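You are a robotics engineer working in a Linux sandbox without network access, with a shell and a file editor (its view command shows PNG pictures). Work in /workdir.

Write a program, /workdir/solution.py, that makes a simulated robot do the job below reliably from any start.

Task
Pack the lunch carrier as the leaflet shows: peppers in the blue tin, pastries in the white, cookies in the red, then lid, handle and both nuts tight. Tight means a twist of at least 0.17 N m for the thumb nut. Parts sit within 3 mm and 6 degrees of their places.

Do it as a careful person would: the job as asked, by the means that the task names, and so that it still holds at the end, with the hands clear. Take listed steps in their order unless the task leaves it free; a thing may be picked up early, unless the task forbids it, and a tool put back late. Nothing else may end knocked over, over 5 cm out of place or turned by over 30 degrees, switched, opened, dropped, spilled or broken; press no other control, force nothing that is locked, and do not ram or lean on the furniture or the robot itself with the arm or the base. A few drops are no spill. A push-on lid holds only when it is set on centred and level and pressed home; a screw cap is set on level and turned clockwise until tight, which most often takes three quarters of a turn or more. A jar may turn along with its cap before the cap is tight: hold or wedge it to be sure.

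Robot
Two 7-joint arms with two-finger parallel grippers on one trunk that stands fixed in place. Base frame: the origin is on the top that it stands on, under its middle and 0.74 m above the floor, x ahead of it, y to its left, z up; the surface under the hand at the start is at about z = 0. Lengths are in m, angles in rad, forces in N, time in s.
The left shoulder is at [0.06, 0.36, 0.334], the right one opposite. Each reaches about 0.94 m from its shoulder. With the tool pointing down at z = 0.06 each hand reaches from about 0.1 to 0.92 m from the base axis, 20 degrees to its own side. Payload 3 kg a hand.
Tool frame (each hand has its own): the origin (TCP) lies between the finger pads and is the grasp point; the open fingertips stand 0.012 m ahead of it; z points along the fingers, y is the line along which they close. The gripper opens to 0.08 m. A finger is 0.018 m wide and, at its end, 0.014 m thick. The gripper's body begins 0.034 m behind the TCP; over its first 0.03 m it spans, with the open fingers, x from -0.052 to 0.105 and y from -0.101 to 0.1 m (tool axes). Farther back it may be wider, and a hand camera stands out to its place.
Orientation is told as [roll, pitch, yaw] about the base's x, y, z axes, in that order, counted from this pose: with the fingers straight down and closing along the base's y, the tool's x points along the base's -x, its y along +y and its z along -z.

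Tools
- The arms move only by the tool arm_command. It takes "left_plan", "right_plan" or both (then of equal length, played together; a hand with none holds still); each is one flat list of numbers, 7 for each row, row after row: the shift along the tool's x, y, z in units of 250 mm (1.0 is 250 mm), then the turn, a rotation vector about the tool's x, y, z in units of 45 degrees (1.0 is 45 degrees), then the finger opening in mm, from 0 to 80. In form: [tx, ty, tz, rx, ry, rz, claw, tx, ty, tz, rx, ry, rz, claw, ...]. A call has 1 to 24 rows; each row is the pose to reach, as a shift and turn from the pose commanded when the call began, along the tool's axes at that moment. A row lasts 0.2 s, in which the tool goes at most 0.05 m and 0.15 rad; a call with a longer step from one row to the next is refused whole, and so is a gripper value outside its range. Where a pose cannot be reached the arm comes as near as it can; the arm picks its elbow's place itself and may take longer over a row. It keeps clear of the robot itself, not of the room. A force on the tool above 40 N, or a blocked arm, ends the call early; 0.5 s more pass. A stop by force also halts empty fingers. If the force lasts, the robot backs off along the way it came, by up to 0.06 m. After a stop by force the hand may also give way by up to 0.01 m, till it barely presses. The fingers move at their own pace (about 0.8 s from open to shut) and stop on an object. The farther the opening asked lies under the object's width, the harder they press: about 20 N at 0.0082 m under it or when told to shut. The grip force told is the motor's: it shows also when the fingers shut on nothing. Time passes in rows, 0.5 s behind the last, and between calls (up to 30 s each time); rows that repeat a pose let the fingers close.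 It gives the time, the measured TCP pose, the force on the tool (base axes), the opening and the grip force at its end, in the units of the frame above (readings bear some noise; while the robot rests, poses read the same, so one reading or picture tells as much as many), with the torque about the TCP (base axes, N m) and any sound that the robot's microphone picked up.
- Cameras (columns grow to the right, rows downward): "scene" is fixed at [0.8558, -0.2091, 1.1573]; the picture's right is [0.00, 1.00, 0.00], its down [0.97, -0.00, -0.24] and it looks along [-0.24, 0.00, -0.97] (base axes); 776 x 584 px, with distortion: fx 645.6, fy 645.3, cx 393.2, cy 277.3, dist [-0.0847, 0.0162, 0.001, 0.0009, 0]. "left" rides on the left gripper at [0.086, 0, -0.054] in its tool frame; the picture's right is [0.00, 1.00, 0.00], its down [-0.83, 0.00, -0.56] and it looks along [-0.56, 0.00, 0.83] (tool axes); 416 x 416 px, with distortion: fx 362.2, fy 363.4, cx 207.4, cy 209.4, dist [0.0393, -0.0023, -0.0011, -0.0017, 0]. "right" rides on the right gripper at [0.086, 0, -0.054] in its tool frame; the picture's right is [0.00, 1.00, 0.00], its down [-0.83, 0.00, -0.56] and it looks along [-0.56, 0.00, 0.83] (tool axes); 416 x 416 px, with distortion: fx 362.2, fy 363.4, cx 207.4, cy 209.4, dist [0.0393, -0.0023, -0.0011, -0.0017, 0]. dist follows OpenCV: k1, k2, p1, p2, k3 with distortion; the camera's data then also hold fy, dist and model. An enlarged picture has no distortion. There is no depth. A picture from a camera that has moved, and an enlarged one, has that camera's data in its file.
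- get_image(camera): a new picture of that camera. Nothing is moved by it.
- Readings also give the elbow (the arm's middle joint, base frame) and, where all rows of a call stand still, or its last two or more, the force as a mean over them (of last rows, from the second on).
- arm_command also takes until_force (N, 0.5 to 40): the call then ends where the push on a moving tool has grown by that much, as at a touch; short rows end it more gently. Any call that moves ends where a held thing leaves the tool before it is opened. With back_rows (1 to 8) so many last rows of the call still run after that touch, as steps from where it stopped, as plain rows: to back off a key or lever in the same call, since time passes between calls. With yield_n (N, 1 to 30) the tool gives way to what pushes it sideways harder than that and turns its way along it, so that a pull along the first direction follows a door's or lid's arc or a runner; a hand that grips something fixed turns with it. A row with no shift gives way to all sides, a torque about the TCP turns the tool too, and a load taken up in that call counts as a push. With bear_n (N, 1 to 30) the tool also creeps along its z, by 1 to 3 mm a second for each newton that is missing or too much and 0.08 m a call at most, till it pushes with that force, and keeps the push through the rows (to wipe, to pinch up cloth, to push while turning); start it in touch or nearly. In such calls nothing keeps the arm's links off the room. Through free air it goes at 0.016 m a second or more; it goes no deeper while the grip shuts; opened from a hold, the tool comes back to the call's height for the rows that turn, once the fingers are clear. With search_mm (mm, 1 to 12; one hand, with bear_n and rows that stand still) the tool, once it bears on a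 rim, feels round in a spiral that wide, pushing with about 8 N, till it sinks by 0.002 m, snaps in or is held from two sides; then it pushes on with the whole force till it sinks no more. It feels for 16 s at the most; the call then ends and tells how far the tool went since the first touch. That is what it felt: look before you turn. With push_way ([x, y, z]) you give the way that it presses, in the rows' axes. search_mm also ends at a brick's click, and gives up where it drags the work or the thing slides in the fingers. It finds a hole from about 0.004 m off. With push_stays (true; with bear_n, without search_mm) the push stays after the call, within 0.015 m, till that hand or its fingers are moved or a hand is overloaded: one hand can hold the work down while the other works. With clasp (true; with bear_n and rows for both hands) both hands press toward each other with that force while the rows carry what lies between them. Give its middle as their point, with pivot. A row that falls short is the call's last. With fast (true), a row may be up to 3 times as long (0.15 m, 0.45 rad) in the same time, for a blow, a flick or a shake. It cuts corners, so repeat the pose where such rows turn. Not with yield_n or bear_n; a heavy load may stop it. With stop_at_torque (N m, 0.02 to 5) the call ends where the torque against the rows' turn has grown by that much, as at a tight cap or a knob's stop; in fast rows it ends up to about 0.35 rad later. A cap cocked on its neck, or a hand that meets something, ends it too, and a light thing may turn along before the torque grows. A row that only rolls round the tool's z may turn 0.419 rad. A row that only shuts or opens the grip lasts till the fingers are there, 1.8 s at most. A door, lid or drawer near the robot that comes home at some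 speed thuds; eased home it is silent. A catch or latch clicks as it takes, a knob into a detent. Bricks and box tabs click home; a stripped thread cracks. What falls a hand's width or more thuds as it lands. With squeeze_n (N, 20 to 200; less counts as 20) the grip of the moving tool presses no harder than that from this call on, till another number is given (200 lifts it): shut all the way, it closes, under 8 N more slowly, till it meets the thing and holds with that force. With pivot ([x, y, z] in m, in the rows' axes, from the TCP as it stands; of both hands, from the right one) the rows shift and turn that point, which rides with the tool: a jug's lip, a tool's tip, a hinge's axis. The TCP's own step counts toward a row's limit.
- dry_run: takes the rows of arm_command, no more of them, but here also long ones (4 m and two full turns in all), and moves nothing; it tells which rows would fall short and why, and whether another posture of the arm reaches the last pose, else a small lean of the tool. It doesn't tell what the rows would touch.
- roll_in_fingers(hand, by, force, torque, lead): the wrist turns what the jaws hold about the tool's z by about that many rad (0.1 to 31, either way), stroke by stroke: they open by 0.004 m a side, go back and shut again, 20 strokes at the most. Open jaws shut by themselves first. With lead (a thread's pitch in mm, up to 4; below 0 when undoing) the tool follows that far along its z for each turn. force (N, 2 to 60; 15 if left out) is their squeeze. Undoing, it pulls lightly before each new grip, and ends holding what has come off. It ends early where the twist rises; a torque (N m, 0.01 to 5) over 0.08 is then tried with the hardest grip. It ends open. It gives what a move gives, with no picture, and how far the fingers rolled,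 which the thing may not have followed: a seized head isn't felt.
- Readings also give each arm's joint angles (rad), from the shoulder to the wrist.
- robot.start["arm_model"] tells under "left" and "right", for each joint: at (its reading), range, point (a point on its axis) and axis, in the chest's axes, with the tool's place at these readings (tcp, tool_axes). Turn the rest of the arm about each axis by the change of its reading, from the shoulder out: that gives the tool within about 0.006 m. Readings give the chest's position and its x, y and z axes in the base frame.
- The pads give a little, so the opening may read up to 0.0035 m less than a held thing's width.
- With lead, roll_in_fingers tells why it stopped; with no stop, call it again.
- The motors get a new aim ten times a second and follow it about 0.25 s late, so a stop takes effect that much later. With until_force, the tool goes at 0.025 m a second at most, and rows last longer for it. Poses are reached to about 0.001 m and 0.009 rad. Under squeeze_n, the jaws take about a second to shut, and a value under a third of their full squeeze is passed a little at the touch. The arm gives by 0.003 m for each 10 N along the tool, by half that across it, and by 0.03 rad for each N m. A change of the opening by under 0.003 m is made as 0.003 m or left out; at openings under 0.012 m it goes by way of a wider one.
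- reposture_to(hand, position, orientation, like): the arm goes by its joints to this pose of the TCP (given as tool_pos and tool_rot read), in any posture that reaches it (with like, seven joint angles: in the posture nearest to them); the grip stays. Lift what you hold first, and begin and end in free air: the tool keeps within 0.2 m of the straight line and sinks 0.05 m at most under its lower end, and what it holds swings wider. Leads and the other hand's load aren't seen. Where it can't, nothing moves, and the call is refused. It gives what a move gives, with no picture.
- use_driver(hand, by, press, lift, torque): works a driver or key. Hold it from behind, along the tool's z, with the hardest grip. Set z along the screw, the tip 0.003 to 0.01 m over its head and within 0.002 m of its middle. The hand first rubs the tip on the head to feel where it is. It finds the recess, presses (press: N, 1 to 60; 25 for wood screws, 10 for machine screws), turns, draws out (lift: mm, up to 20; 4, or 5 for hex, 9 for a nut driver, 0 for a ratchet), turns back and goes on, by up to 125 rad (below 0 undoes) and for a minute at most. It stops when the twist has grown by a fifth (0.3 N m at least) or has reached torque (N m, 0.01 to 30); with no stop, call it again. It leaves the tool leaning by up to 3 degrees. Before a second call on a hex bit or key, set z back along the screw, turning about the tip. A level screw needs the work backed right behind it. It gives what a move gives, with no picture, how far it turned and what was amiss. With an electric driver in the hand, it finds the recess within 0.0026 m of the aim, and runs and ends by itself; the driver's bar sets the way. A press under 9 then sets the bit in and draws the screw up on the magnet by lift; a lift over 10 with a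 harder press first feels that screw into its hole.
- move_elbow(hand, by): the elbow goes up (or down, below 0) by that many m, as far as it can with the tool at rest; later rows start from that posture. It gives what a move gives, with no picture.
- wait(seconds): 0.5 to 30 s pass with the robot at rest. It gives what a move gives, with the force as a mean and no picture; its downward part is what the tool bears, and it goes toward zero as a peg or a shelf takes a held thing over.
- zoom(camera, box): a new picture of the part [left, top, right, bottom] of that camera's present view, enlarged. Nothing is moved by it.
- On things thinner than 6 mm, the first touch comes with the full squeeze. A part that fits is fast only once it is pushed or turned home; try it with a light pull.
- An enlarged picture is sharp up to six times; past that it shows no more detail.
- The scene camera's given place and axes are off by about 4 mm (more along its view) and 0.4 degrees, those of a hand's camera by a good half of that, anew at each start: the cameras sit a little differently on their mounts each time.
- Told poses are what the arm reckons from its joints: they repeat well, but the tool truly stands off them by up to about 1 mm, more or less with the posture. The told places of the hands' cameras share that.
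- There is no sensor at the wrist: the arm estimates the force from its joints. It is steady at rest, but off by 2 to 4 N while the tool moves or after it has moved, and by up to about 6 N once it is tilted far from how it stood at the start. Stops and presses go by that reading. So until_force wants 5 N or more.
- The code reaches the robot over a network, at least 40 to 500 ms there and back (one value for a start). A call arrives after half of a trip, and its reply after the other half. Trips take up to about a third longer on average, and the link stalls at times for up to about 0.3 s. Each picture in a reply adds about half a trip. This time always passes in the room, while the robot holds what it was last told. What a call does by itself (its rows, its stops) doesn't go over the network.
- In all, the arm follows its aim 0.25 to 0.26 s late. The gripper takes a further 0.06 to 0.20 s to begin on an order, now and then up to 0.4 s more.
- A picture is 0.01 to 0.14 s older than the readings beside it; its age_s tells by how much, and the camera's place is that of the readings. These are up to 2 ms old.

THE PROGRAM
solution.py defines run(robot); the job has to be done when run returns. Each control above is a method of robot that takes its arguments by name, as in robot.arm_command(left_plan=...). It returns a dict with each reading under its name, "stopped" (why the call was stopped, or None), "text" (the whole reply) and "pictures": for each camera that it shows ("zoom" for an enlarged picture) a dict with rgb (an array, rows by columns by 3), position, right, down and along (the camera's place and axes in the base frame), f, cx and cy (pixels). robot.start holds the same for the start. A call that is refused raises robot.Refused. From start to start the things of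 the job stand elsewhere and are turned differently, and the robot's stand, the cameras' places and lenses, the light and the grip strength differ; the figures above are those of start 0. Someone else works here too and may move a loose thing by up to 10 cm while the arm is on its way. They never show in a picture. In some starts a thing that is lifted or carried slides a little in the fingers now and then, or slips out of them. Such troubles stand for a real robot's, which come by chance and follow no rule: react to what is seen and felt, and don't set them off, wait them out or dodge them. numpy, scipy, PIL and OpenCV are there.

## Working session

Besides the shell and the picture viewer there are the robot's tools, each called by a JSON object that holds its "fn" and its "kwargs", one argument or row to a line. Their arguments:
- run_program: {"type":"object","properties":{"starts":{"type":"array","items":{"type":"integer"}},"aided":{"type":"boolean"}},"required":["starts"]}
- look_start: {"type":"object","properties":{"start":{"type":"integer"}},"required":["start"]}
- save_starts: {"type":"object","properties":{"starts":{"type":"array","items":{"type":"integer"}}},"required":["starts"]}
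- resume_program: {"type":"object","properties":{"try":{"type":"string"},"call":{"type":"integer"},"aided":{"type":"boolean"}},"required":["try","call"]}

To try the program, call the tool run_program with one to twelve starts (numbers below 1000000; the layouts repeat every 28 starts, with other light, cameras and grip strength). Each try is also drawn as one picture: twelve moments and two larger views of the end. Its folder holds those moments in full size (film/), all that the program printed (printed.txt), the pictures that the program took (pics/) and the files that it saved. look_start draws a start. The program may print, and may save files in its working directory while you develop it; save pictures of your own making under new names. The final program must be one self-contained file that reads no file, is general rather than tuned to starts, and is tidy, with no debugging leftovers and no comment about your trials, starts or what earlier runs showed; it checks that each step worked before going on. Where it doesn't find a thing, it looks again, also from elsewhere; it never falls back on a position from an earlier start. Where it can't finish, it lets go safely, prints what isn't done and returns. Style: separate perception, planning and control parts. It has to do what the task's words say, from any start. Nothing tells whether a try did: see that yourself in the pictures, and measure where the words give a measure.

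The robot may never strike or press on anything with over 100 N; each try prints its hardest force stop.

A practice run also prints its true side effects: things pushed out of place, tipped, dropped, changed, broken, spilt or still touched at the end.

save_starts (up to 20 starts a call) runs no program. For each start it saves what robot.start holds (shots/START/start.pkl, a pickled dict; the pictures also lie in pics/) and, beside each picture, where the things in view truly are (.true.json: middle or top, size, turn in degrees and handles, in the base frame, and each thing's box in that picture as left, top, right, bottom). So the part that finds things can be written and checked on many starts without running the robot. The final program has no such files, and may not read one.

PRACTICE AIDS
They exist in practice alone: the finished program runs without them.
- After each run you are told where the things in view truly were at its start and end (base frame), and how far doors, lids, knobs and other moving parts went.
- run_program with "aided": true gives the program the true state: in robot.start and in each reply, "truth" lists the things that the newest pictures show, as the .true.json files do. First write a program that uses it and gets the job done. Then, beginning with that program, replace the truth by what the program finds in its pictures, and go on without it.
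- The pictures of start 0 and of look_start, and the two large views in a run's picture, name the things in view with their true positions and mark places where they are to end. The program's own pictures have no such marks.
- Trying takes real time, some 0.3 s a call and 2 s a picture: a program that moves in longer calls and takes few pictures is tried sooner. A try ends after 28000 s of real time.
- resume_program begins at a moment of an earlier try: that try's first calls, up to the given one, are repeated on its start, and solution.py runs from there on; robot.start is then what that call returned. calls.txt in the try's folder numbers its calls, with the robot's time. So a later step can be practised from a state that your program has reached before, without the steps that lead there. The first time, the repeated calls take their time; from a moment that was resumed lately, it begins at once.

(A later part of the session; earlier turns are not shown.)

```bash
cd /workdir && cat src/b_fit.py; cat dev/surv.py; cat /tmp/d3.py
```

```text
# ======================================================================================================
# Perception: pictures, and the fitting of known shapes to their edges
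# ======================================================================================================

class View:
    """One picture with its camera. `blinds` are placed solids that may hide what is looked for."""

    def __init__(self, picture, mount=None, blinds=()):
        self.rgb = np.asarray(picture['rgb'])
        axes = np.c_[picture['right'], picture['down'], picture['along']]
        self.told = Pose(picture['position'], Rotation.from_matrix(axes).as_matrix())
        self.mount = mount or Pose()
        self.focal = np.array([picture['f'], picture.get('fy', picture['f'])], float)
        self.middle = np.array([picture['cx'], picture['cy']], float)
        self.lens = np.array(picture.get('dist', np.zeros(5)), float)
        self.size = np.array(self.rgb.shape[1::-1])
        self.blinds = list(blinds)
        self.slip = np.zeros(3)
        red, green, blue = cv2.split(cv2.GaussianBlur(self.rgb.astype(np.float32), (0, 0), 0.8))
        self.tones = cv2.merge([(red + green + blue) / 3, 1.6 * (red - green), 1.6 * ((red + green) / 2 - blue)])

    @property
    def camera(self):
        return (self.told @ self.mount).shifted(self.slip)

    def project(self, points):
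        local = self.camera.inverse()(np.atleast_2d(points))
        x, y = np.clip(local[:, :2] / np.maximum(local[:, 2:], 1e-3), -2, 2).T
        k1, k2, p1, p2, _ = self.lens
        r2 = x * x + y * y
        grow = 1 + k1 * r2 + k2 * r2 * r2
        bent = np.c_[x * grow + 2 * p1 * x * y + p2 * (r2 + 2 * x * x),
                     y * grow + p1 * (r2 + 2 * y * y) + 2 * p2 * x * y]
        return bent * self.focal + self.middle

    def rays(self, pixels):
        matrix = np.array([[self.focal[0], 0, self.middle[0]], [0, self.focal[1], self.middle[1]], [0, 0, 1]])
        flat = cv2.undistortPoints(np.array(pixels, float).reshape(-1, 1, 2), matrix, self.lens)[:, 0]
        return unit(np.c_[flat, np.ones(len(flat))] @ self.camera.R.T)

    def on_plane(self, pixels, z):
        rays, eye = self.rays(pixels), self.camera.p
        return eye + rays * (z - eye[2]) / np.minimum(rays[:, 2:], -1e-3)

    def scale(self, point):
        """Pixels per metre at a point."""
        return self.focal[0] / max((point - self.camera.p) @ self.camera.R[:, 2], 0.02)

    @cached_property
    def free_area(self):
        """A mask of the picture without its border and its blinds."""
        mask = np.pad(np.ones(self.size[::-1] - 6, np.uint8), 3)
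        for solid, pose, _ in self.blinds:
            if self.camera.inverse()(pose(solid.points))[:, 2].min() > 0.01:
                hull = cv2.convexHull(self.project(pose(solid.points)).astype(np.int32))
                cv2.fillConvexPoly(mask, hull, 0)
        return cv2.erode(mask, np.ones((9, 9)))

    def inside(self, pixels, border=3):
        return ((pixels > border) & (pixels < self.size - 1 - border)).all(1)

    def sees(self, points, blinds=()):
        """Which points lie in the picture and are not hidden."""
        points = np.atleast_2d(points)
        seen, eye = self.inside(self.project(points)), self.camera.p
        for solid, pose, margin in itertools.chain(self.blinds, blinds):
            back = pose.inverse()
            seen &= ~solid.hides(back(points), back(eye), margin)
        return seen


def sample(image, pixels):
    pixels = np.asarray(pixels, np.float32)
    return cv2.remap(image, pixels[..., 0], pixels[..., 1], cv2.INTER_LINEAR, borderMode=cv2.BORDER_REPLICATE)


def blinds_of(bodies, margin=0.7 * MM):
    return [(solid, body.pose, margin) for body in bodies for solid in body.shape.solids]


def outline(view, points):
    """Evenly spaced points on the outline of a convex piece, with the outline's direction."""
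    pixels = view.project(points)
    order = cv2.convexHull(pixels.astype(np.float32), returnPoints=False)[:, 0]
    order = np.append(order, order[0])
    run = np.r_[0, np.cumsum(np.linalg.norm(np.diff(pixels[order], axis=0), axis=1))]
    count = int(np.clip(run[-1] / 4, 12, 110))
    stations = (np.arange(count) + 0.5) * run[-1] / count
    leg = np.clip(np.searchsorted(run, stations) - 1, 0, len(order) - 2)
    share = ((stations - run[leg]) / np.maximum(run[leg + 1] - run[leg], 1e-9))[:, None]
    start, end = points[order[leg]], points[order[leg + 1]]
    return start + share * (end - start), unit(end - start)


def contours(view, body, blinds=()):
    """The visible contour points of a body and their normals in the picture."""
    solids = body.shape.solids
    curves = [outline(view, body.pose(solid.points)) for solid in solids if solid.drawn]
    curves += [(body.pose(points), tangents @ body.pose.R.T) for points, tangents in body.shape.edges]
    points, tangents = (np.vstack(part) for part in zip(*curves))
    lifted = points + unit(view.camera.p - points) * 2.5 * MM
    seen = view.sees(lifted, [(solid, body.pose, -0.35 * MM) for solid in solids] + list(blinds))
    points, tangents = points[seen], tangents[seen]
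    run = unit(view.project(points + tangents * 1e-4) - view.project(points))
    return points, np.c_[run[:, 1], -run[:, 0]]


def edge_peaks(view, pixels, normals, reach):
    """Along each normal, the offsets and strengths (0 to 1) of the clearest edges within reach."""
    step = max(1.0, reach / 16)
    offsets = np.arange(-reach - 2 * step, reach + 2.01 * step, step)
    along = np.c_[-normals[:, 1], normals[:, 0]][:, None]
    spots = pixels[:, None] + offsets[None, :, None] * normals[:, None]
    profile = sum(sample(view.tones, spots + side * 1.5 * along) for side in (-1, 0, 1)) / 3
    slope = np.linalg.norm(profile[:, 2:] - profile[:, :-2], axis=2) / (profile[:, 1:-1, 0] + 50)
    before, here, after = slope[:, :-2], slope[:, 1:-1], slope[:, 2:]
    strength = np.where((here >= before) & (here > after), here ** 2 / (here ** 2 + 0.11 ** 2), 0)
    fine = 0.5 * (before - after) / np.minimum(before - 2 * here + after, -1e-9)
    best = np.argsort(-strength * np.exp(-0.5 * (offsets[2:-2] / reach) ** 2), axis=1)[:, :4]
    rows = np.arange(len(pixels))[:, None]
    return offsets[2:-2][best] + step * np.clip(fine[rows, best], -1, 1), strength[rows, best]


def belief(shifts, turns, axes=np.eye(3)):
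    """How firmly a pose is known, from its spreads in millimetres and degrees along and about some axes."""
    spreads = np.broadcast_to(shifts, 3) * MM, np.broadcast_to(turns, 3) * DEG
    return block_diag(*(axes @ np.diag(spread ** -2.0) @ axes.T for spread in spreads))


LOOSE = belief(5, 10)
RESTING = belief((20, 20, 0.02), (0.01, 0.01, 20))  # flat on its support, anywhere
STANDING = belief((2.5, 2.5, 0.02), (0.01, 0.01, 1.5))  # flat on its support, about where it was last seen
MOUNTED, FIXED = belief(2, 0.3), belief(1e-4, 1e-5)
PRESENT, CERTAIN = 0.38, 0.5  # the least quality of a fit that counts: for an expected pose, and for any pose
EDGE_NOISE = 2.0  # pixels; neighbouring samples share their errors, so this is set high


def fit(bodies, views, beliefs, reach=4 * MM, scenery=(), calibrate=False, nudge=()):
    """Move the bodies until their contours lie on the pictures' edges. Returns the merit of the outcome.

    `beliefs` tells for each body how firmly its present pose is known. Each view may slip off its told place a little;
    with `calibrate`, the mount of the camera that took them is fitted too. `nudge` offsets the start of the search.
    Each body's quality is set to the share of its contour that found an edge.
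    """
    starts = [Pose(body.centre, body.pose.R) for body in bodies]
    first_view, first_mount = 6 * len(bodies), 6 * len(bodies) + 3 * len(views)
    slip = (0.4 if calibrate else 1.2) * MM
    prior = block_diag(*beliefs, np.eye(3 * len(views)) / slip ** 2, MOUNTED if calibrate else FIXED)

    def offsets():
        moves = [np.r_[body.centre - start.p, turn_vector(body.pose.R @ start.R.T)] for body, start in zip(bodies, starts)]
        mount = np.r_[views[0].mount.p, turn_vector(views[0].mount.R)] * calibrate
        return np.concatenate(moves + [view.slip for view in views] + [mount])

    def move(change):
        for b, body in enumerate(bodies):
            rotation = turn(change[6 * b + 3:6 * b + 6]) @ body.pose.R
            body.pose = Pose(body.centre + change[6 * b:6 * b + 3] - rotation @ body.shape.centre, rotation)
        for v, view in enumerate(views):
            view.slip = view.slip + change[first_view + 3 * v:first_view + 3 * v + 3]
            if calibrate:
                view.mount = view.mount @ Pose(change[first_mount:first_mount + 3], turn(change[first_mount + 3:]))

    move(np.r_[nudge, np.zeros(len(prior) - len(nudge))] - offsets() * (np.arange(len(prior)) >= first_view))
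    for narrowing in (1.0, 0.5, 0.25, 0.1):
        marks = []
        for (b, body), (v, view) in itertools.product(enumerate(bodies), enumerate(views)):
            others = blinds_of([other for other in (*bodies, *scenery) if other is not body])
            points, normals = contours(view, body, others)
            if len(points) > 5:
                span = max(3.0, reach * narrowing * view.scale(body.centre))
                pixels = view.project(points)
                peaks, strengths = edge_peaks(view, pixels, normals, span)
                targets = (pixels * normals).sum(1)[:, None] + peaks
                marks.append((b, v, body.pose.inverse()(points), normals, targets, strengths, span))
        for tightening in (0.6, 0.45, 0.33):
            normal_matrix, pull, support = prior.copy(), -prior @ offsets(), np.zeros((len(bodies), 2))
            for b, v, local, normals, targets, strengths, span in marks:
                body, view = bodies[b], views[v]
                points, camera = body.pose(local), view.camera
                misses = targets - (view.project(points) * normals).sum(1)[:, None]
                likely = strengths * np.exp(-0.5 * (misses / (span * tightening)) ** 2)
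                miss = (likely * misses).sum(1) / (likely.sum(1) + 1e-9)
                weight = likely.sum(1) / (likely.sum(1) + 0.25) / max(EDGE_NOISE, span * tightening) ** 2
                seen = camera.inverse()(points)
                slope = np.c_[normals, -(normals * seen[:, :2]).sum(1) / seen[:, 2]] * view.focal[0] / seen[:, 2:]
                world = slope @ camera.R.T
                jacobian = np.c_[world, np.cross(points - body.centre, world), -world, -slope, -np.cross(seen, slope)]
                if body.shape.round:
                    jacobian[:, 3:6] -= np.outer(jacobian[:, 3:6] @ body.pose.R[:, 2], body.pose.R[:, 2])
                slots = np.r_[6 * b + np.arange(6), first_view + 3 * v + np.arange(3), first_mount + np.arange(6)]
                normal_matrix[np.ix_(slots, slots)] += jacobian.T @ (jacobian * weight[:, None])
                pull[slots] += jacobian.T @ (weight * miss)
                tolerance = max(1.2, 0.4 * MM * view.scale(body.centre))
                support[b] += (strengths * np.exp(-0.5 * (misses / tolerance) ** 2)).max(1).sum(), len(points)
            move(np.linalg.solve(normal_matrix, pull))
    for body, (found, sought) in zip(bodies, support):
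        body.quality = found / max(sought, 25)
    return sum(body.quality for body in bodies) - 0.003 * offsets() @ prior @ offsets()


def fit_well(bodies, views, beliefs, reach=4 * MM, scenery=(), calibrate=False):
    """Fit from several starts and keep the best outcome, since a contour may lock on to a neighbouring edge."""
    poses, nudges = [body.pose for body in bodies], [()]
    for b, (body, firmness) in enumerate(zip(bodies, beliefs)):
        for block, step in ((np.s_[:3], 4 * MM), (np.s_[3:], 5 * DEG))[:1 if body.shape.round else 2]:
            values, axes = np.linalg.eigh(firmness[block, block])
            nudges += [np.r_[np.zeros(6 * b + (block.start or 0)), side * step * axis]
                       for value, axis in zip(values, axes.T) if value ** -0.5 > 0.39 * step for side in SIDES]

    def merit(nudge):
        for body, pose in zip(bodies, poses):
            body.pose = pose
        return fit(bodies, views, beliefs, reach, scenery, calibrate, nudge)

    merit(max(nudges, key=merit))
"""surv.py [regex] : re-run locate_parts on the cached surveys and compare with the truth"""
import os; os.environ['OMP_NUM_THREADS'] = os.environ['OPENBLAS_NUM_THREADS'] = '1'
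import sys, re; sys.path.insert(0,'/workdir/dev')
from lib import *
cv2.setNumThreads(1)
S = pickle.load(open('/workdir/v/surveys.pkl', 'rb'))
def setup(s, more=False):
    V = [loadview(f, Pose(*s['arms']['left' if 'left' in f else 'right'][:2])) for f in s['files'] + (s['more'] if more else [])]
    for k in range(0, len(V) - 1, 2):
        for a, b in ((k, k + 1), (k + 1, k)): V[a].blinds += [(so, p, 2 * MM) for so, p in hand_pieces(tool_of(V[b]), 0.08)]
    T = Table(); T.carrier = [unplain(t) for t in s['carrier']]; T.fixtures = [unplain(t) for t in s['fixtures']]
    return V, T
mid = lambda b: b.pose((b.shape.skin.min(0) + b.shape.skin.max(0)) / 2)
def judge(s):
    V, T = setup(s)
    t0 = time.process_time(); ok = T.locate_parts(V); out = []
    fr = [t for t in s['truth'] if t[0] == 'frame']
    truth = [t for t in s['truth'] if t[0] != 'frame' and np.linalg.norm((t[1] - (fr[0][1] if fr else T.frame.centre))[:2]) > 0.085]
    used = set()
    for k, c, yaw, tilt in truth:
        cand = [b for b in T.loose if b.kind == k and np.linalg.norm((mid(b) - c)[:2]) < 0.02]
        if not cand: out.append(f'{k} MISSING at {c} tilt {tilt}'); continue
        b = cand[0]; used.add(b); e = np.linalg.norm((mid(b) - c)[:2]) / MM
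        dy = 0 if b.shape.round or b.fallen else wrap(b.pose.yaw / DEG - yaw, 180)
        if e > 6.5 or abs(dy) > 3 or abs(b.pose.tilt / DEG - tilt) > 8 or b.quality < 0.5: out.append(f"{k} err {e:.1f} yaw {dy:.1f} tilt {b.pose.tilt / DEG:.0f}/{tilt} q{b.quality:.2f}")
    out += [f'EXTRA {fmt(b)}' for b in T.loose if b not in used and b.kind != 'nut'] + [f'nut {b.pose.p[0]:.2f},{b.pose.p[1]:.2f} t{b.pose.tilt/DEG:.0f} q{b.quality:.2f}' for b in T.loose if b.kind == 'nut' and (b.quality < 0.6 or b.pose.tilt > 3*DEG)]
    return f"{s['name']} {ok} cpu {time.process_time() - t0:.0f} " + '; '.join(out)
if __name__ == '__main__':
    from multiprocessing import Pool
    with Pool(2) as p:
        for r in p.imap(judge, [s for s in S if re.search((sys.argv + ['.'])[1], s['name'])]): print(r, flush=True)
import sys; sys.path.insert(0,'/workdir/dev')
from surv import *
ims=[]
for name, kind, n in (('025_start11@254','nut',2), ('025_start11@382','nut',2), ('027_start13@384','nut',1), ('027_start13@399','nut',1), ('028_start6@25','nut',2), ('024_start2@34','pepper',4)):
    s = [x for x in S if x['name']==name][0]
    V, T = setup(s); chart = Chart(V)
    C = sorted(candidates(chart, kind, n, T.mats, T.carrier), key=lambda b: -b.quality)
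    row = []
    for b in C[:5]:
        W = seeing(V, b); print(name, fmt(b), len(W))
        for v in W[:2]:
            k = 5 if kind == 'nut' else 2
            x, y = (v.project(b.centre)[0]*k).astype(int); row.append(cv2.copyMakeBorder(draw(v, [b], k), 80,80,80,80, 0)[y:y+160, x:x+160])
        row += [np.zeros((160,160,3),np.uint8)] * (-len(row) % 2)
    ims += row + [np.zeros((160,160,3),np.uint8)] * (-len(row) % 10)
mont(ims, 10, '/tmp/a.jpg', 1)
```

```bash
cd /workdir && cat src/f_job.py
```

```text
# ======================================================================================================
# The job
# ======================================================================================================

ATTEMPTS = 5
ALLOWED_SHIFT, ALLOWED_TURN = 3 * MM, 6 * DEG
MOST_STROKES = 10


class Packer(Crew):
    """The steps of the leaflet."""

    def __init__(self, robot):
        super().__init__(robot)
        self.served = None  # the place in which a part was last let go

    def fetch(self, place):
        """Take up a part for a place, standing it up first if it has fallen over. Returns the arm that holds it."""
        inspected = set()
        for _ in range(8):
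            spare = [body for body in self.table.loose if body.kind == place.kind]
            if not spare:
                raise Mishap(f'no {place.kind} is to be seen')
            lodged = [body for body in spare if self.table.lodges(body)]
            body = min(lodged or spare, key=lambda body: body.pose.tilt + np.linalg.norm(body.centre - self.table.frame.centre))
            if body.pose.tilt > 3 * DEG and body not in inspected and not lodged:
                self.inspect(body)
                inspected.add(body)
            grips = righting_grips(body) if body.fallen else usual_grips(body.kind)
            drop = FOOD_DROP if body.kind in FOODS and not body.fallen else 0.0
            way = self.choose(body, grips, place.poses(self.table), drop=drop)
            if not way:
                self.rearrange(body)
            elif self.pick(body, way):
                return way.arm
        raise Mishap(f'no {place.kind} could be taken up')

    def rearrange(self, body):
        """Stand a part upright on a free spot; if the hand can't, at least move it there as it lies."""
        spots = free_poses(self.table, body)
        upright = [Pose((*pose.p[:2], MAT_TOP * MM), turn(Z, pose.yaw)) for pose in spots]
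        way = self.choose(body, righting_grips(body) if body.fallen else cramped_grips(body), upright)
        if not way and body.fallen:
            way = self.choose(body, cramped_grips(body), handiest(self.arms, body, spots, self.table.bodies(but=body)))
        if not way:
            raise Mishap(f'there is no room for the hand at the {body.kind}')
        if self.pick(body, way):
            self.set_down(way.arm, way.target)

    def target(self, arm, place):
        return place.nearest(self.table, arm.transfer.target)

    def over(self, arm, place, height):
        """The tool pose that holds the load over its place, with its base at a height."""
        target = self.target(arm, place)
        return arm.bringing(target.raised(height - target.p[2]))

    def serve(self, arm, place, opening):
        self.served = place
        arm.let_go(opening)
        arm.clear_off()

    def side_views(self, arm, place):
        """Two pictures of a place from the other hand."""
        return self.watch(arm.other, place.poses(self.table)[0].p + Z * 0.01, 0.11, 2)

    def fill(self, place):
        """Put a piece of food into the topmost tin."""
        arm, tin = self.fetch(place), self.table.top
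        self.travel({arm: self.over(arm, place, HOVER), arm.other: self.posts(arm.other)[0]})
        side_view = self.watch(arm.other, (tin.centre + arm.tool.p) / 2, 0.12, 1)
        self.gauge(arm, [arm.look(), *side_view], tin)
        goal = release_pose(arm, self.target(arm, place), self.table.carrier)
        if arm.feel(goal.raised(HOVER - goal.p[2]), goal):
            raise Mishap(f'the {place.kind} met something on its way into the {tin.kind}')
        self.serve(arm, place, arm.transfer.grip.slack)
        self.confirm(place, self.look_in(arm, place.poses(self.table)[0].p, tin))

    def line_up(self, arm, place):
        """Hold the load over its place, and measure how it stands to the part that it must meet."""
        self.travel({arm: self.over(arm, place, HOVER), arm.other: self.posts(arm.other)[0]})
        if place.kind == 'nut':
            views = [arm.look(), *self.watch(arm.other, arm.carried.pose.p - Z * 20 * MM, 50 * MM, 2)]
        else:
            views = self.watch(arm.other, self.table.frame.pose.p + Z * 0.155, 0.105, 2)
        self.gauge(arm, views, place.base(self.table))

    def lower(self, arm, place):
        """Take the load straight down to its place. Returns whether it went all the way."""
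        seat = place.height(self.table)
        inside = max(place.entry(self.table) - 10 * MM, seat + 2 * MM)
        blocked = arm.feel(self.over(arm, place, HOVER - 4 * MM), self.over(arm, place, inside),
                           force=PUSH if place.kind == 'nut' else TOUCH)
        if blocked or self.check_load(arm) > 4 * DEG:
            return False
        arm.feel(arm.aim.raised(seat - 4 * MM - arm.carried.pose.p[2]), force=PUSH)
        return arm.carried.pose.p[2] < seat + 3.5 * MM

    def stack(self, place):
        """Slip a tin, the handle or a nut over the rods, or set the lid on its tin."""
        arm = self.fetch(place)
        for _ in range(ATTEMPTS):
            self.line_up(arm, place)
            if self.lower(arm, place):
                self.serve(arm, place, arm.transfer.grip.wide)
                return self.confirm(place, self.side_views(arm, place))
            arm.clear_off()
        raise Mishap(f'the {place.kind} does not go on')

    def reach_nut(self, nut, place):
        """Bring open fingers down round a nut on its rod. Returns the arm, and its pose in the middle of a stroke."""
        seats = place.poses(self.table)
        way = self.choose(nut, usual_grips('nut'), seats, swings=(-STROKE / 2, STROKE / 2))
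        if not way:
            raise Mishap('there is no room for the hand at a nut')
        arm = way.arm
        arm.claw = way.grip.wide
        self.travel({arm: way.release.raised(40 * MM), arm.other: self.posts(arm.other)[0]})
        views = [arm.look(), *self.watch(arm.other, nut.centre, 50 * MM, 1)]
        fit_well([nut], views, [belief((2.5, 2.5, 3), 0.01)], 4 * MM, self.table.carrier)
        if nut.quality < PRESENT:
            raise Mishap('a nut is not where it was seen')
        middle = way.release.shifted((nut.pose.p - views[0].slip - way.target.p) * (1, 1, 0))
        if arm.feel(middle.raised(25 * MM), middle):
            raise Mishap('the fingers met something on their way down to a nut')
        return arm, middle

    def tighten(self, arm, middle):
        """Turn a nut that is near the handle until the fingers slip on it and it bears the twist that is asked for."""
        for _ in range(MOST_STROKES):
            if arm.stroke(middle) and arm.twist(middle) > TIGHT:
                return
        raise Mishap('a nut does not get tight')

    def screw(self, side, tight):
        """Run a nut down its thread until it nearly touches the handle, and tighten it if asked to."""
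        place = Place('nut', (side * ROD_X, 0, SEATS['nut']), (0, np.pi))
        nut = min((body for body in self.table.carrier if body.kind == 'nut'), key=lambda body: place.error(self.table, body))
        arm, middle = self.reach_nut(nut, place)
        while nut.pose.p[2] > (SEATS['nut'] + 0.8) * MM:
            arm.stroke(middle)
            nut.pose = nut.pose.raised(-STROKE / (2 * np.pi) * PITCH * MM)
        if tight:
            self.tighten(arm, middle)
        arm.let_go(OFF_NUT)
        arm.clear_off()
        nut.pose = self.check(place, self.side_views(arm, place), known=nut).pose

    def check(self, place, views, known=None):
        """Check in some pictures that a part sits in its place, and return it. It may be known as packed already."""
        base, part = place.base(self.table), Body(place.kind, place.poses(self.table)[0])
        seen = base.at(base.pose) if place.on_tin else self.table.whole(base, but=known)
        scenery = [body for body in self.table.carrier if body is not base and place.on_tin]
        fit_well([part, seen], views, [LOOSE, STANDING], 3.5 * MM, scenery)
        if seen.quality < PRESENT:
            raise Mishap('the carrier is not where it was seen')
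        self.table.follow(base, seen.pose)
        shift, angle = place.error(self.table, part)
        if not shows(part, views, [seen, *scenery]) or shift > ALLOWED_SHIFT or angle > ALLOWED_TURN:
            raise Mishap(f'the {place.kind} does not sit in its place')
        loose_fit = place.kind in FOODS
        return part.at(part.pose.levelled(place.height(self.table)) if loose_fit else place.nearest(self.table, part.pose))

    def confirm(self, place, views):
        """Note a part as packed, if the pictures show it in its place."""
        self.table.carrier.append(self.check(place, views))

    def take_stock(self):
        """Free the hands after a mishap, and find everything anew."""
        self.free_hands()
        self.survey()

    def pack(self, place, again):
        """Fill a place. On a further attempt, first see whether its part has come to rest in it, or near it."""
        self.table.loose = [body for body in self.table.loose if not self.table.lodges(body)]
        missing = sum(body.kind == place.kind for body in self.table.loose + self.table.carrier) < PARTS[place.kind]
        if again and (missing or self.served is place):
            spot = place.poses(self.table)[0]
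            views = self.look_round(spot.p + Z * 0.02, 0.3)
            try:
                return self.confirm(place, views)
            except Mishap:
                self.table.loose += filter(None, [find_lodged(views, place.kind, spot, self.table.carrier)])
        (self.fill if place.kind in FOODS else self.stack)(place)

    def steps(self):
        """The whole job as named steps. Each is told whether it is being tried again.

        The handle rocks on the lid's knob, so both nuts are run down before either is tightened.
        """
        steps = [(f'packing a {place.kind}', partial(self.pack, place)) for place in leaflet_order()]
        return steps + [('running the second nut down', lambda again: self.screw(1, tight=False)),
                        ('tightening the first nut', lambda again: self.screw(-1, tight=True)),
                        ('tightening the second nut', lambda again: self.screw(1, tight=True))]

    def persist(self, name, step):
        """Do a step, trying again after mishaps. Returns whether it worked."""
        for attempt in range(ATTEMPTS):
            try:
                if attempt or not self.table.carrier:
                    self.take_stock()
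                step(attempt > 0)
                return True
            except (Mishap, self.robot.Refused) as trouble:
                print(f'While {name}: {trouble}.')
        return False

    def retire(self):
        """Let go of everything and take both hands away from the table."""
        try:
            self.free_hands()
            self.travel({arm: arm.parking for arm in self.arms})
        except (Mishap, self.robot.Refused) as trouble:
            print(f'While taking the hands away: {trouble}.')


def run(robot):
    packer = Packer(robot)
    steps = packer.steps()
    while steps and packer.persist(*steps[0]):
        steps.pop(0)
    packer.retire()
    print('Not done: ' + ', '.join(name for name, _ in steps) + '.' if steps else 'The carrier is packed.')
```

```bash
cd /workdir && cat src/e_control.py
```

```text
# ======================================================================================================
# Control: routes to arm commands
# ======================================================================================================

ROWS_PER_CALL = 24
TOUCH, PUSH = 6.0, 12.0  # newtons
TIGHT = 0.17  # newton metres
NUT_SQUEEZE = 22  # newtons: the pads then slip on a nut that is tight, before the carrier turns along
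TWIST_STEP = 5 * DEG
NUT_FLATS = 22.7 * MM  # the width of a nut across its flats
OFF_NUT = (HOLDS['nut'].width + 6) * MM  # the opening at which the fingers pass round a nut
PARKING = {'left': (0.48, 0.5, 0.36), 'right': (0.43, -0.65, 0.36)}  # beside the work, in free air
HOVER = (ROD_TOP + 14) * MM  # the height of a part's base over the carrier, before it goes down


class Mishap(Exception):
    """A step did not go as planned."""


class Arm:
    """One arm: its latest readings, its camera and what it carries."""

    def __init__(self, robot, side):
        self.robot, self.side = robot, side
        self.sign = 1 if side == 'left' else -1
        self.shoulder = np.array(robot.start['chest position']) + robot.start['arm_model'][side]['point'][0]
        self.lens = robot.start['pictures'][side]
        self.parking = Pose(PARKING[side], DOWN)
        self.mount = None  # the correction of the camera's told place, once it is calibrated
        self.other = None
        self.load = None  # the carried body, with its pose in the tool frame
        self.transfer = None  # how it was taken
        self.read(robot.start)
        self.aim, self.claw = self.tool, self.opening  # what the arm and the fingers were last told

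    def read(self, reply):
        angles = Rotation.from_euler('xyz', reply[f'{self.side}_tool_rot'])
        self.tool = Pose(reply[f'{self.side}_tool_pos'], angles.as_matrix() @ DOWN)
        self.opening = reply[f'{self.side}_gripper_width']
        self.squeeze = reply[f'{self.side}_gripper_force']
        self.torque = np.array(reply[f'{self.side}_ft_torque'])
        self.joints = np.array(reply[f'{self.side}_joint angles'])

    @property
    def carried(self):
        return self.load and self.load.at(self.tool @ self.load.pose)

    @property
    def pinching(self):
        """Whether the fingers have stopped on something."""
        return self.squeeze > 1.5 and self.opening > self.claw + 0.5 * MM

    @property
    def firmness(self):
        """How firmly the load's pose in the fingers is known."""
        return belief((2.5, 0.6, 2.5), (1.5, 2 if self.load.kind in FOODS else 4, 2), self.tool.R)

    def pause(self, seconds):
        self.read(self.robot.wait(seconds=seconds))

    def hold(self, body):
        self.load = body.at(self.tool.inverse() @ body.pose)

    def bringing(self, target):
        """The tool pose that brings the load to a pose. A round load keeps the spin at which it was taken."""
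        return target @ self.load.pose.inverse()

    def posture(self, tool):
        return Posture(self.shoulder, self.sign, tool)

    def hull(self, tool):
        """Points all over the hand and its load, and under the arm's links."""
        points = [tool(hand_skin(max(self.opening, self.claw))), self.posture(tool).skin]
        return np.vstack(points + ([tool(self.load.skin)] if self.load else []))

    def swing(self, goal):
        """By how much the heading must change on the way to the goal, keeping within the wrist's range."""
        sideways = wrap(bearing(goal.p - self.shoulder) - bearing(self.aim.p - self.shoulder))
        rough = self.sign * (self.posture(goal).joints[6] - self.joints[6]) + sideways
        return rough + wrap(heading_of(goal) - heading_of(self.aim) - rough)

    def is_at(self, goal, distance=6 * MM, angle=2 * DEG):
        return all(np.less(self.tool.gap(goal), (distance, angle)))

    def plan(self, route):
        """A route's poses as rows, counted from the last aim. A number in a route sets the fingers."""
        rows, back, pose, claw, spin = [], self.aim.inverse(), self.aim, self.claw, np.zeros(3)
        for item in route:
            pose, claw = (item, claw) if isinstance(item, Pose) else (pose, item)
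            step = back @ pose
            short = turn_vector(step.R)
            spin = min(short, short - 2 * np.pi * unit(short), key=lambda option: np.linalg.norm(option - spin))
            rows.append([*step.p / 0.25, *spin / (45 * DEG), float(np.clip(claw / MM, 0, 80))])
        return rows

    def reaches(self, goal):
        """Whether the arm can get over a pose and then down to it."""
        lead = Pose((*goal.p[:2], max(goal.p[2] + 0.05, 0.21)), goal.R)
        route = sweep(self.tool, lead, self.swing(lead), 10)[1:] + [goal]
        reply = self.robot.dry_run(**{f'{self.side}_plan': np.ravel(self.plan(route)).tolist()})
        return 'fall short' not in reply['text']

    @property
    def wound(self):
        """Whether the upper arm has turned half round, as it may when it passes the vertical."""
        return abs(self.joints[2]) > np.pi / 2

    def raise_elbow(self):
        """The elbow drifts to the side as the hand moves. Bring it back up, where the plans expect it."""
        for _ in range(3):
            if abs(np.sin(self.joints[1]) * np.sin(self.joints[2])) > 0.28 and not self.wound:
                self.read(self.robot.move_elbow(hand=self.side, by=0.3))

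    def run(self, route, **options):
        """Play a route. Returns why it was stopped, if it was."""
        return play({self: route}, **options)

    def go(self, *goals, pace=1.0, **options):
        """Go straight through some poses. Returns why the move was stopped, if it was."""
        for _ in range(3):
            stopped = self.run(straight(self.aim, *goals, pace=pace), **options)
            if not slipped(stopped):
                return stopped
            goals = goals[-1:]
        raise Mishap('the grip does not hold')

    def rise(self, height, pace=1.0):
        if self.go(self.aim.raised(height), pace=pace):
            raise Mishap('the hand is held down')

    def clear_off(self):
        """Go straight up until the load is higher than the rods, or the empty hand higher than the whole carrier."""
        missing = (HOVER if self.load else HOVER + 25 * MM) - self.hull(self.tool)[:, 2].min()
        if missing > 2 * MM:
            self.rise(missing)

    def feel(self, *goals, force=TOUCH):
        """Go straight through some poses, slowly. Returns whether a touch of that force ended the move."""
        return bool(self.go(*goals, pace=0.5, until_force=force))

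    def grip(self, kind):
        """Close on a part. Food is held by the opening alone, which is asked for again where the fingers overshoot."""
        claw = HOLDS[kind].claw * MM
        for _ in range(3):
            self.run([claw], squeeze_n=20 if kind in FOODS else 200)
            if self.opening > claw - 1.5 * MM:
                break

    def let_go(self, opening):
        self.run([opening])
        self.load = self.transfer = None

    def roll(self, start, angle):
        """Rows that only turn the tool about its own axis; clockwise, seen from above, for a positive angle."""
        count = int(abs(angle) / ROW_ROLL) + 1
        return [start.spun(angle * (k + 1) / count) for k in range(count)]

    def regrip(self, middle):
        """Let go of a nut, turn back to where a stroke begins, and take hold of it again."""
        rows = self.roll(self.aim, turn_vector(self.aim.R.T @ middle.spun(-STROKE / 2).R)[2])
        self.run([OFF_NUT, *rows, rows[-1], 0.0], squeeze_n=NUT_SQUEEZE)
        if not self.pinching:
            raise Mishap('the nut is not between the fingers')

    def stroke(self, middle):
        """Take a new hold of a nut and turn it clockwise. Returns whether it was felt to slip between the pads."""
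        self.regrip(middle)
        before = self.opening
        if self.run(self.roll(self.aim, STROKE)):
            raise Mishap('the turn of a nut was stopped')
        return abs(self.opening - before) > 0.3 * MM

    def twist(self, middle):
        """Turn a nut in small steps until it begins to force the fingers off its flats.

        Returns the torque that it bears then, read against open fingers.
        """
        self.regrip(middle)
        narrowest = self.opening
        for _ in range(int(STROKE / TWIST_STEP)):
            self.run([self.aim.spun(TWIST_STEP)])
            narrowest = min(narrowest, self.opening)
            if narrowest + 0.2 * MM < self.opening and narrowest < NUT_FLATS + 0.5 * MM:
                break
        held = self.torque[2]
        self.let_go(OFF_NUT)
        return held - self.torque[2]

    def blinds(self):
        return [(solid, pose, 2 * MM) for solid, pose in hand_pieces(self.tool, self.opening)]

    def look(self, centre=None, radius=None):
        """A picture from the hand's camera; enlarged round a ball, if one is given."""
        if centre is None:
            picture = self.robot.get_image(camera=self.side)['pictures'][self.side]
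        else:
            seen = (self.tool @ CAMERA @ (self.mount or Pose())).inverse()(centre)
            depth, edge = max(seen[2], 0.03), min(self.lens['rgb'].shape[:2])
            half = np.clip(self.lens['f'] * radius / depth * np.linalg.norm(seen) / depth, edge / 12, edge / 2)
            middle = np.clip(seen[:2] / depth * self.lens['f'] + (self.lens['cx'], self.lens['cy']), half, edge - half)
            box = np.r_[middle - half, middle + half].round().astype(int).tolist()
            picture = self.robot.zoom(camera=self.side, box=box)['pictures']['zoom']
        return View(picture, self.mount, self.blinds()[:2 * len(FINGER)] + self.other.blinds())


def slipped(stopped):
    """Whether a call ended because the grip went slack. A light grip does that without losing its load, too."""
    return 'left the tool' in (stopped or '')


def play(routes, **options):
    """Play one call's worth of the routes of one or both arms together. Returns why it was stopped, if it was."""
    plans = {arm: arm.plan(route[:ROWS_PER_CALL]) for arm, route in routes.items()}
    count = max(map(len, plans.values()))
    flat = {f'{arm.side}_plan': np.ravel(rows + rows[-1:] * (count - len(rows))).tolist() for arm, rows in plans.items()}
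    reply = next(iter(plans)).robot.arm_command(**flat, **options)
    for arm, rows in plans.items():
        arm.read(reply)
        arm.other.read(reply)
        last = np.array(rows[-1])
        arm.aim, arm.claw = arm.aim @ Pose(last[:3] * 0.25, turn(last[3:6], 45 * DEG)), last[6] * MM
        on_course = not reply['stopped'] and arm.is_at(arm.aim, 2 * MM, DEG)
        arm.aim = arm.aim.toward(arm.tool, 0.35 if on_course else 1)  # the joints move in steps, so readings scatter
    return reply['stopped']


# ======================================================================================================
# Control: what the two arms do together, guided by their cameras
# ======================================================================================================

TOURS = (  # what the left and the right camera look at: x, y, the distance, and the slant in degrees
    [((0.48, 0.15, 0.56, 15), (0.46, -0.42, 0.60, 22)), ((0.52, 0.25, 0.45, 0), (0.48, -0.28, 0.52, 0)),
     ((0.52, 0.03, 0.45, 0), (0.50, -0.52, 0.52, 0))],
    [((0.62, 0.00, 0.45, 15), (0.58, -0.60, 0.50, 15)), ((0.60, 0.40, 0.45, 15), (0.55, -0.20, 0.45, 15)),
     ((0.42, 0.35, 0.50, 0), (0.34, -0.30, 0.50, 0))],
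)


class Crew:
    """Both arms, and what they know of the table."""

    def __init__(self, robot):
        self.robot = robot
        self.left, self.right = self.arms = Arm(robot, 'left'), Arm(robot, 'right')
        self.left.other, self.right.other = self.right, self.left
        self.table = Table()

    def advance(self, goals):
        """Take one or both hands through free air toward their goals, as far as one call goes."""
        terrain = Terrain(self.table.bodies(), 15 * MM)
        stopped = play({arm: transit(arm, goal, terrain) for arm, goal in goals.items()})
        if stopped and not slipped(stopped):
            raise Mishap(f'a move was stopped: {stopped}')
        for arm in goals:
            if stopped and arm.load:
                self.check_load(arm)
            arm.raise_elbow()

    def unwind(self, arm):
        """Turn an upper arm back, in the free air of its parking place."""
        for _ in range(3):
            if not arm.is_at(arm.parking, 50 * MM, 20 * DEG):
                self.advance({arm: arm.parking})
        arm.read(self.robot.reposture_to(hand=arm.side, position=arm.parking.p.tolist(), orientation=[0, 0, 0],
                                         like=arm.posture(arm.parking).joints.tolist()))
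        arm.aim = arm.tool

    def travel(self, goals):
        """Take one or both hands to their goals."""
        for _ in range(6):
            for arm in goals:
                if arm.wound:
                    self.unwind(arm)
            remaining = {arm: goal for arm, goal in goals.items() if not arm.is_at(goal, 3 * MM, DEG)}
            if not remaining:
                return
            self.advance(remaining)
        if not all(arm.is_at(goal, 15 * MM, 4 * DEG) for arm, goal in goals.items()):
            raise Mishap('a hand did not get to its goal')

    def posts(self, arm):
        """Two poses from which a hand can watch the other one work on the carrier, the nearer one first."""
        return viewpoints([arm], self.table.bodies(), self.table.frame.pose.p + Z * ROD_TOP * MM, 0.42, 60,
                          -arm.sign * np.array([90, 100, 110]), (-30, 30))[1]

    def make_way(self, arm, points):
        """Take the other hand out of the way of this one, which is going to work at some points."""
        def clear(pose):
            return all(arm.sign * (point - pose.p)[1] > 0.08 and np.linalg.norm((point - pose.p)[:2]) > 0.24 for point in points)

        if not clear(arm.other.tool):
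            self.travel({arm.other: next(filter(clear, self.posts(arm.other)), arm.other.parking)})

    def watch(self, arm, centre, radius, count):
        """Pictures from one or both of an arm's watch posts."""
        views = []
        for post in self.posts(arm)[:count]:
            if not arm.is_at(post, 20 * MM, 4 * DEG):
                self.travel({arm: post})
            views.append(arm.look(centre, radius))
        return views

    def survey(self):
        """Look the table over, from a second set of places too if need be, and find everything anew."""
        shots = []
        for tour in TOURS:
            for stop in tour:
                self.travel({arm: eye_pose(np.array([x, y, 0]), distance, 0, slant * DEG)
                             for arm, (x, y, distance, slant) in zip(self.arms, stop)})
                shots += [(arm, arm.look()) for arm in self.arms]
            views = [view for _, view in shots]
            furnished = self.table.locate_fixtures(views)
            if self.table.locate_carrier(views):
                for arm, view in shots:
                    view.mount = arm.mount or self.calibrate(arm)
                if self.table.locate_parts(views) and furnished:
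                    return
        if not self.table.carrier:
            raise Mishap('the frame is not to be seen')

    def calibrate(self, arm):
        """Find how a camera sits on its mount, by looking at the frame from three sides."""
        frame, views = self.table.frame, []
        self.make_way(arm, [frame.centre + 0.2 * side * Y for side in SIDES])
        ahead = bearing(frame.centre - arm.shoulder) / DEG
        for pose in viewpoints([arm], self.table.bodies(), frame.centre, 0.27, 34, ahead + np.arange(-40, 41, 20), (80, 0, -80))[1]:
            self.travel({arm: pose})
            views.append(arm.look(frame.centre, 0.115))
        fit_well([frame], views, [RESTING], 6 * MM, calibrate=True)
        if frame.quality < PRESENT:
            raise Mishap('the frame is not where it was seen')
        arm.mount = views[0].mount
        return arm.mount

    def look_round(self, centre, distance):
        """Two pictures of a spot from above, taken from two sides."""
        arms = sorted(self.arms, key=lambda arm: np.linalg.norm(centre - arm.shoulder))
        arm, poses = viewpoints(arms, self.table.bodies(), centre, distance, 35, range(0, 360, 10), (-40, 40))
        self.make_way(arm, [pose.p for pose in poses])
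        views = []
        for pose in poses:
            self.travel({arm: pose})
            views.append(arm.look())
        return views

    def look_in(self, arm, place, tin):
        """Two pictures of a place in a tin: from where the hand is, and from about a quarter turn further round."""
        views = [arm.look(tin.centre, 0.085)]
        distance, headings = (HOVER + 0.1 - place[2]) / np.cos(22 * DEG), heading_of(arm.tool) / DEG + np.array([-75, 75])
        self.travel({arm: viewpoints([arm], self.table.bodies(), place, distance, 22, headings)[1][0]})
        return views + [arm.look(tin.centre, 0.085)]

    def inspect(self, body):
        """Look at a part on the table, or round where it lay, and note how it lies now."""
        others = [other for other in self.table.bodies(but=body) if other not in self.table.mats]
        found = find(self.look_round(body.centre, 0.24 + body.shape.radius), {body.kind: 1}, self.table.mats, others)
        if not found:
            self.table.phantoms.append(body)
            raise Mishap(f'the {body.kind} is not where it was seen')
        body.pose = found[0].pose

    def choose(self, body, grips, targets, **options):
        """The best way to bring a body to one of the targets that an arm can really go, if there is any."""
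        favourite = self.right if body.kind in (*TIN_HEIGHT, 'lid') else self.left
        verdicts = {}

        def within_reach(way, pose):
            key = (way.arm, *pose.p.round(4), *pose.R.round(3).ravel())
            if key not in verdicts and len(verdicts) < 40:
                self.make_way(way.arm, [way.pick.p, way.target.p])
                verdicts[key] = way.arm.reaches(pose)
            return verdicts.get(key)

        ways = transfers((favourite, favourite.other), body, grips, targets, self.table.bodies(but=body), **options)
        return next((way for way in ways if within_reach(way, way.release) and within_reach(way, way.pick)), None)

    def pick(self, body, way):
        """Take a part up. Returns False, with its pose corrected, if it doesn't lie as was thought."""
        arm, grip = way.arm, way.grip
        lead = (70 if body.kind in TIN_HEIGHT else 45) * MM
        self.make_way(arm, [way.pick.p])
        arm.claw = grip.wide
        self.travel({arm: way.pick.raised(lead)})
        others = [other for other in self.table.bodies(but=body) if other not in self.table.fixtures]
        seen = refit(body.at(way.origin), [arm.look()], None if self.table.lodges(body) else self.table.mats, others)
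        pick = seen.pose @ grip.pose
        if seen.quality < PRESENT:
            self.inspect(body)
            return False
        body.pose = seen.pose
        blocked = Terrain(self.table.bodies(but=body), MM).gap(pick(hand_skin(grip.wide))) < 0
        if blocked or any(np.greater(pick.gap(way.pick), (7 * MM, 10 * DEG))):
            return False
        if arm.feel(pick.raised(lead - 15 * MM), pick):
            raise Mishap(f'the fingers met something on their way down to the {body.kind}')
        arm.grip(body.kind)
        self.table.loose.remove(body)
        arm.hold(seen.at(seen.pose.shifted(arm.tool.R[:, 1] * ((arm.tool.p - pick.p) @ arm.tool.R[:, 1]))))
        arm.transfer = Transfer(arm, grip, seen.pose, way.target)
        arm.rise(25 * MM, pace=0.4)
        self.check_load(arm)
        return True

    def holds(self, arm):
        """Whether the load is still in the fingers; how it sits there is noted. Food is held too lightly to be felt."""
        held, view = arm.carried, arm.look()
        fit_well([held], [view], [arm.firmness], 4 * MM)
        seen = held.quality * paint_match(held, [view]) > PRESENT
        if seen:
            arm.hold(held)
        if held.kind in FOODS:
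            return seen
        if not arm.pinching:
            arm.pause(1.0)
        return arm.pinching

    def check_load(self, arm):
        """See that the load is still in the fingers. Returns by what angle it has turned in them."""
        before = arm.load
        if not self.holds(arm):
            raise Mishap(f'the {before.kind} is not in the fingers')
        return before.pose.gap(arm.load.pose)[1]

    def set_down(self, arm, target):
        """Stand the load on the table."""
        self.make_way(arm, [target.p])
        self.travel({arm: arm.bringing(target).raised(25 * MM)})
        arm.feel(arm.bringing(target).raised(MM))
        self.table.loose.append(arm.load.at(target))
        arm.let_go(arm.transfer.grip.wide)
        arm.rise(40 * MM)

    def free_hands(self):
        """Put back what a hand holds, and take both hands up and away from what they were at."""
        for arm in self.arms:
            if arm.load and self.holds(arm):
                arm.clear_off()
                self.set_down(arm, return_pose(arm, self.table))
            elif arm.load or arm.pinching:
                arm.let_go(arm.opening + 4 * MM)
            arm.clear_off()

    def gauge(self, arm, views, base):
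        """Measure the load and a part of the carrier in the same pictures, so that the cameras' errors cancel."""
        held, seen = arm.carried, base.at(base.pose)
        scenery = [body for body in self.table.carrier if body is not base]
        fit_well([held, seen], views, [arm.firmness, STANDING], 3.5 * MM, scenery)
        if seen.quality < PRESENT:
            raise Mishap('the carrier is not where it was seen')
        if not shows(held, views, [seen, *scenery]):
            raise Mishap(f'the {held.kind} is not held as was thought')
        arm.hold(held)
        self.table.follow(base, seen.pose)
```

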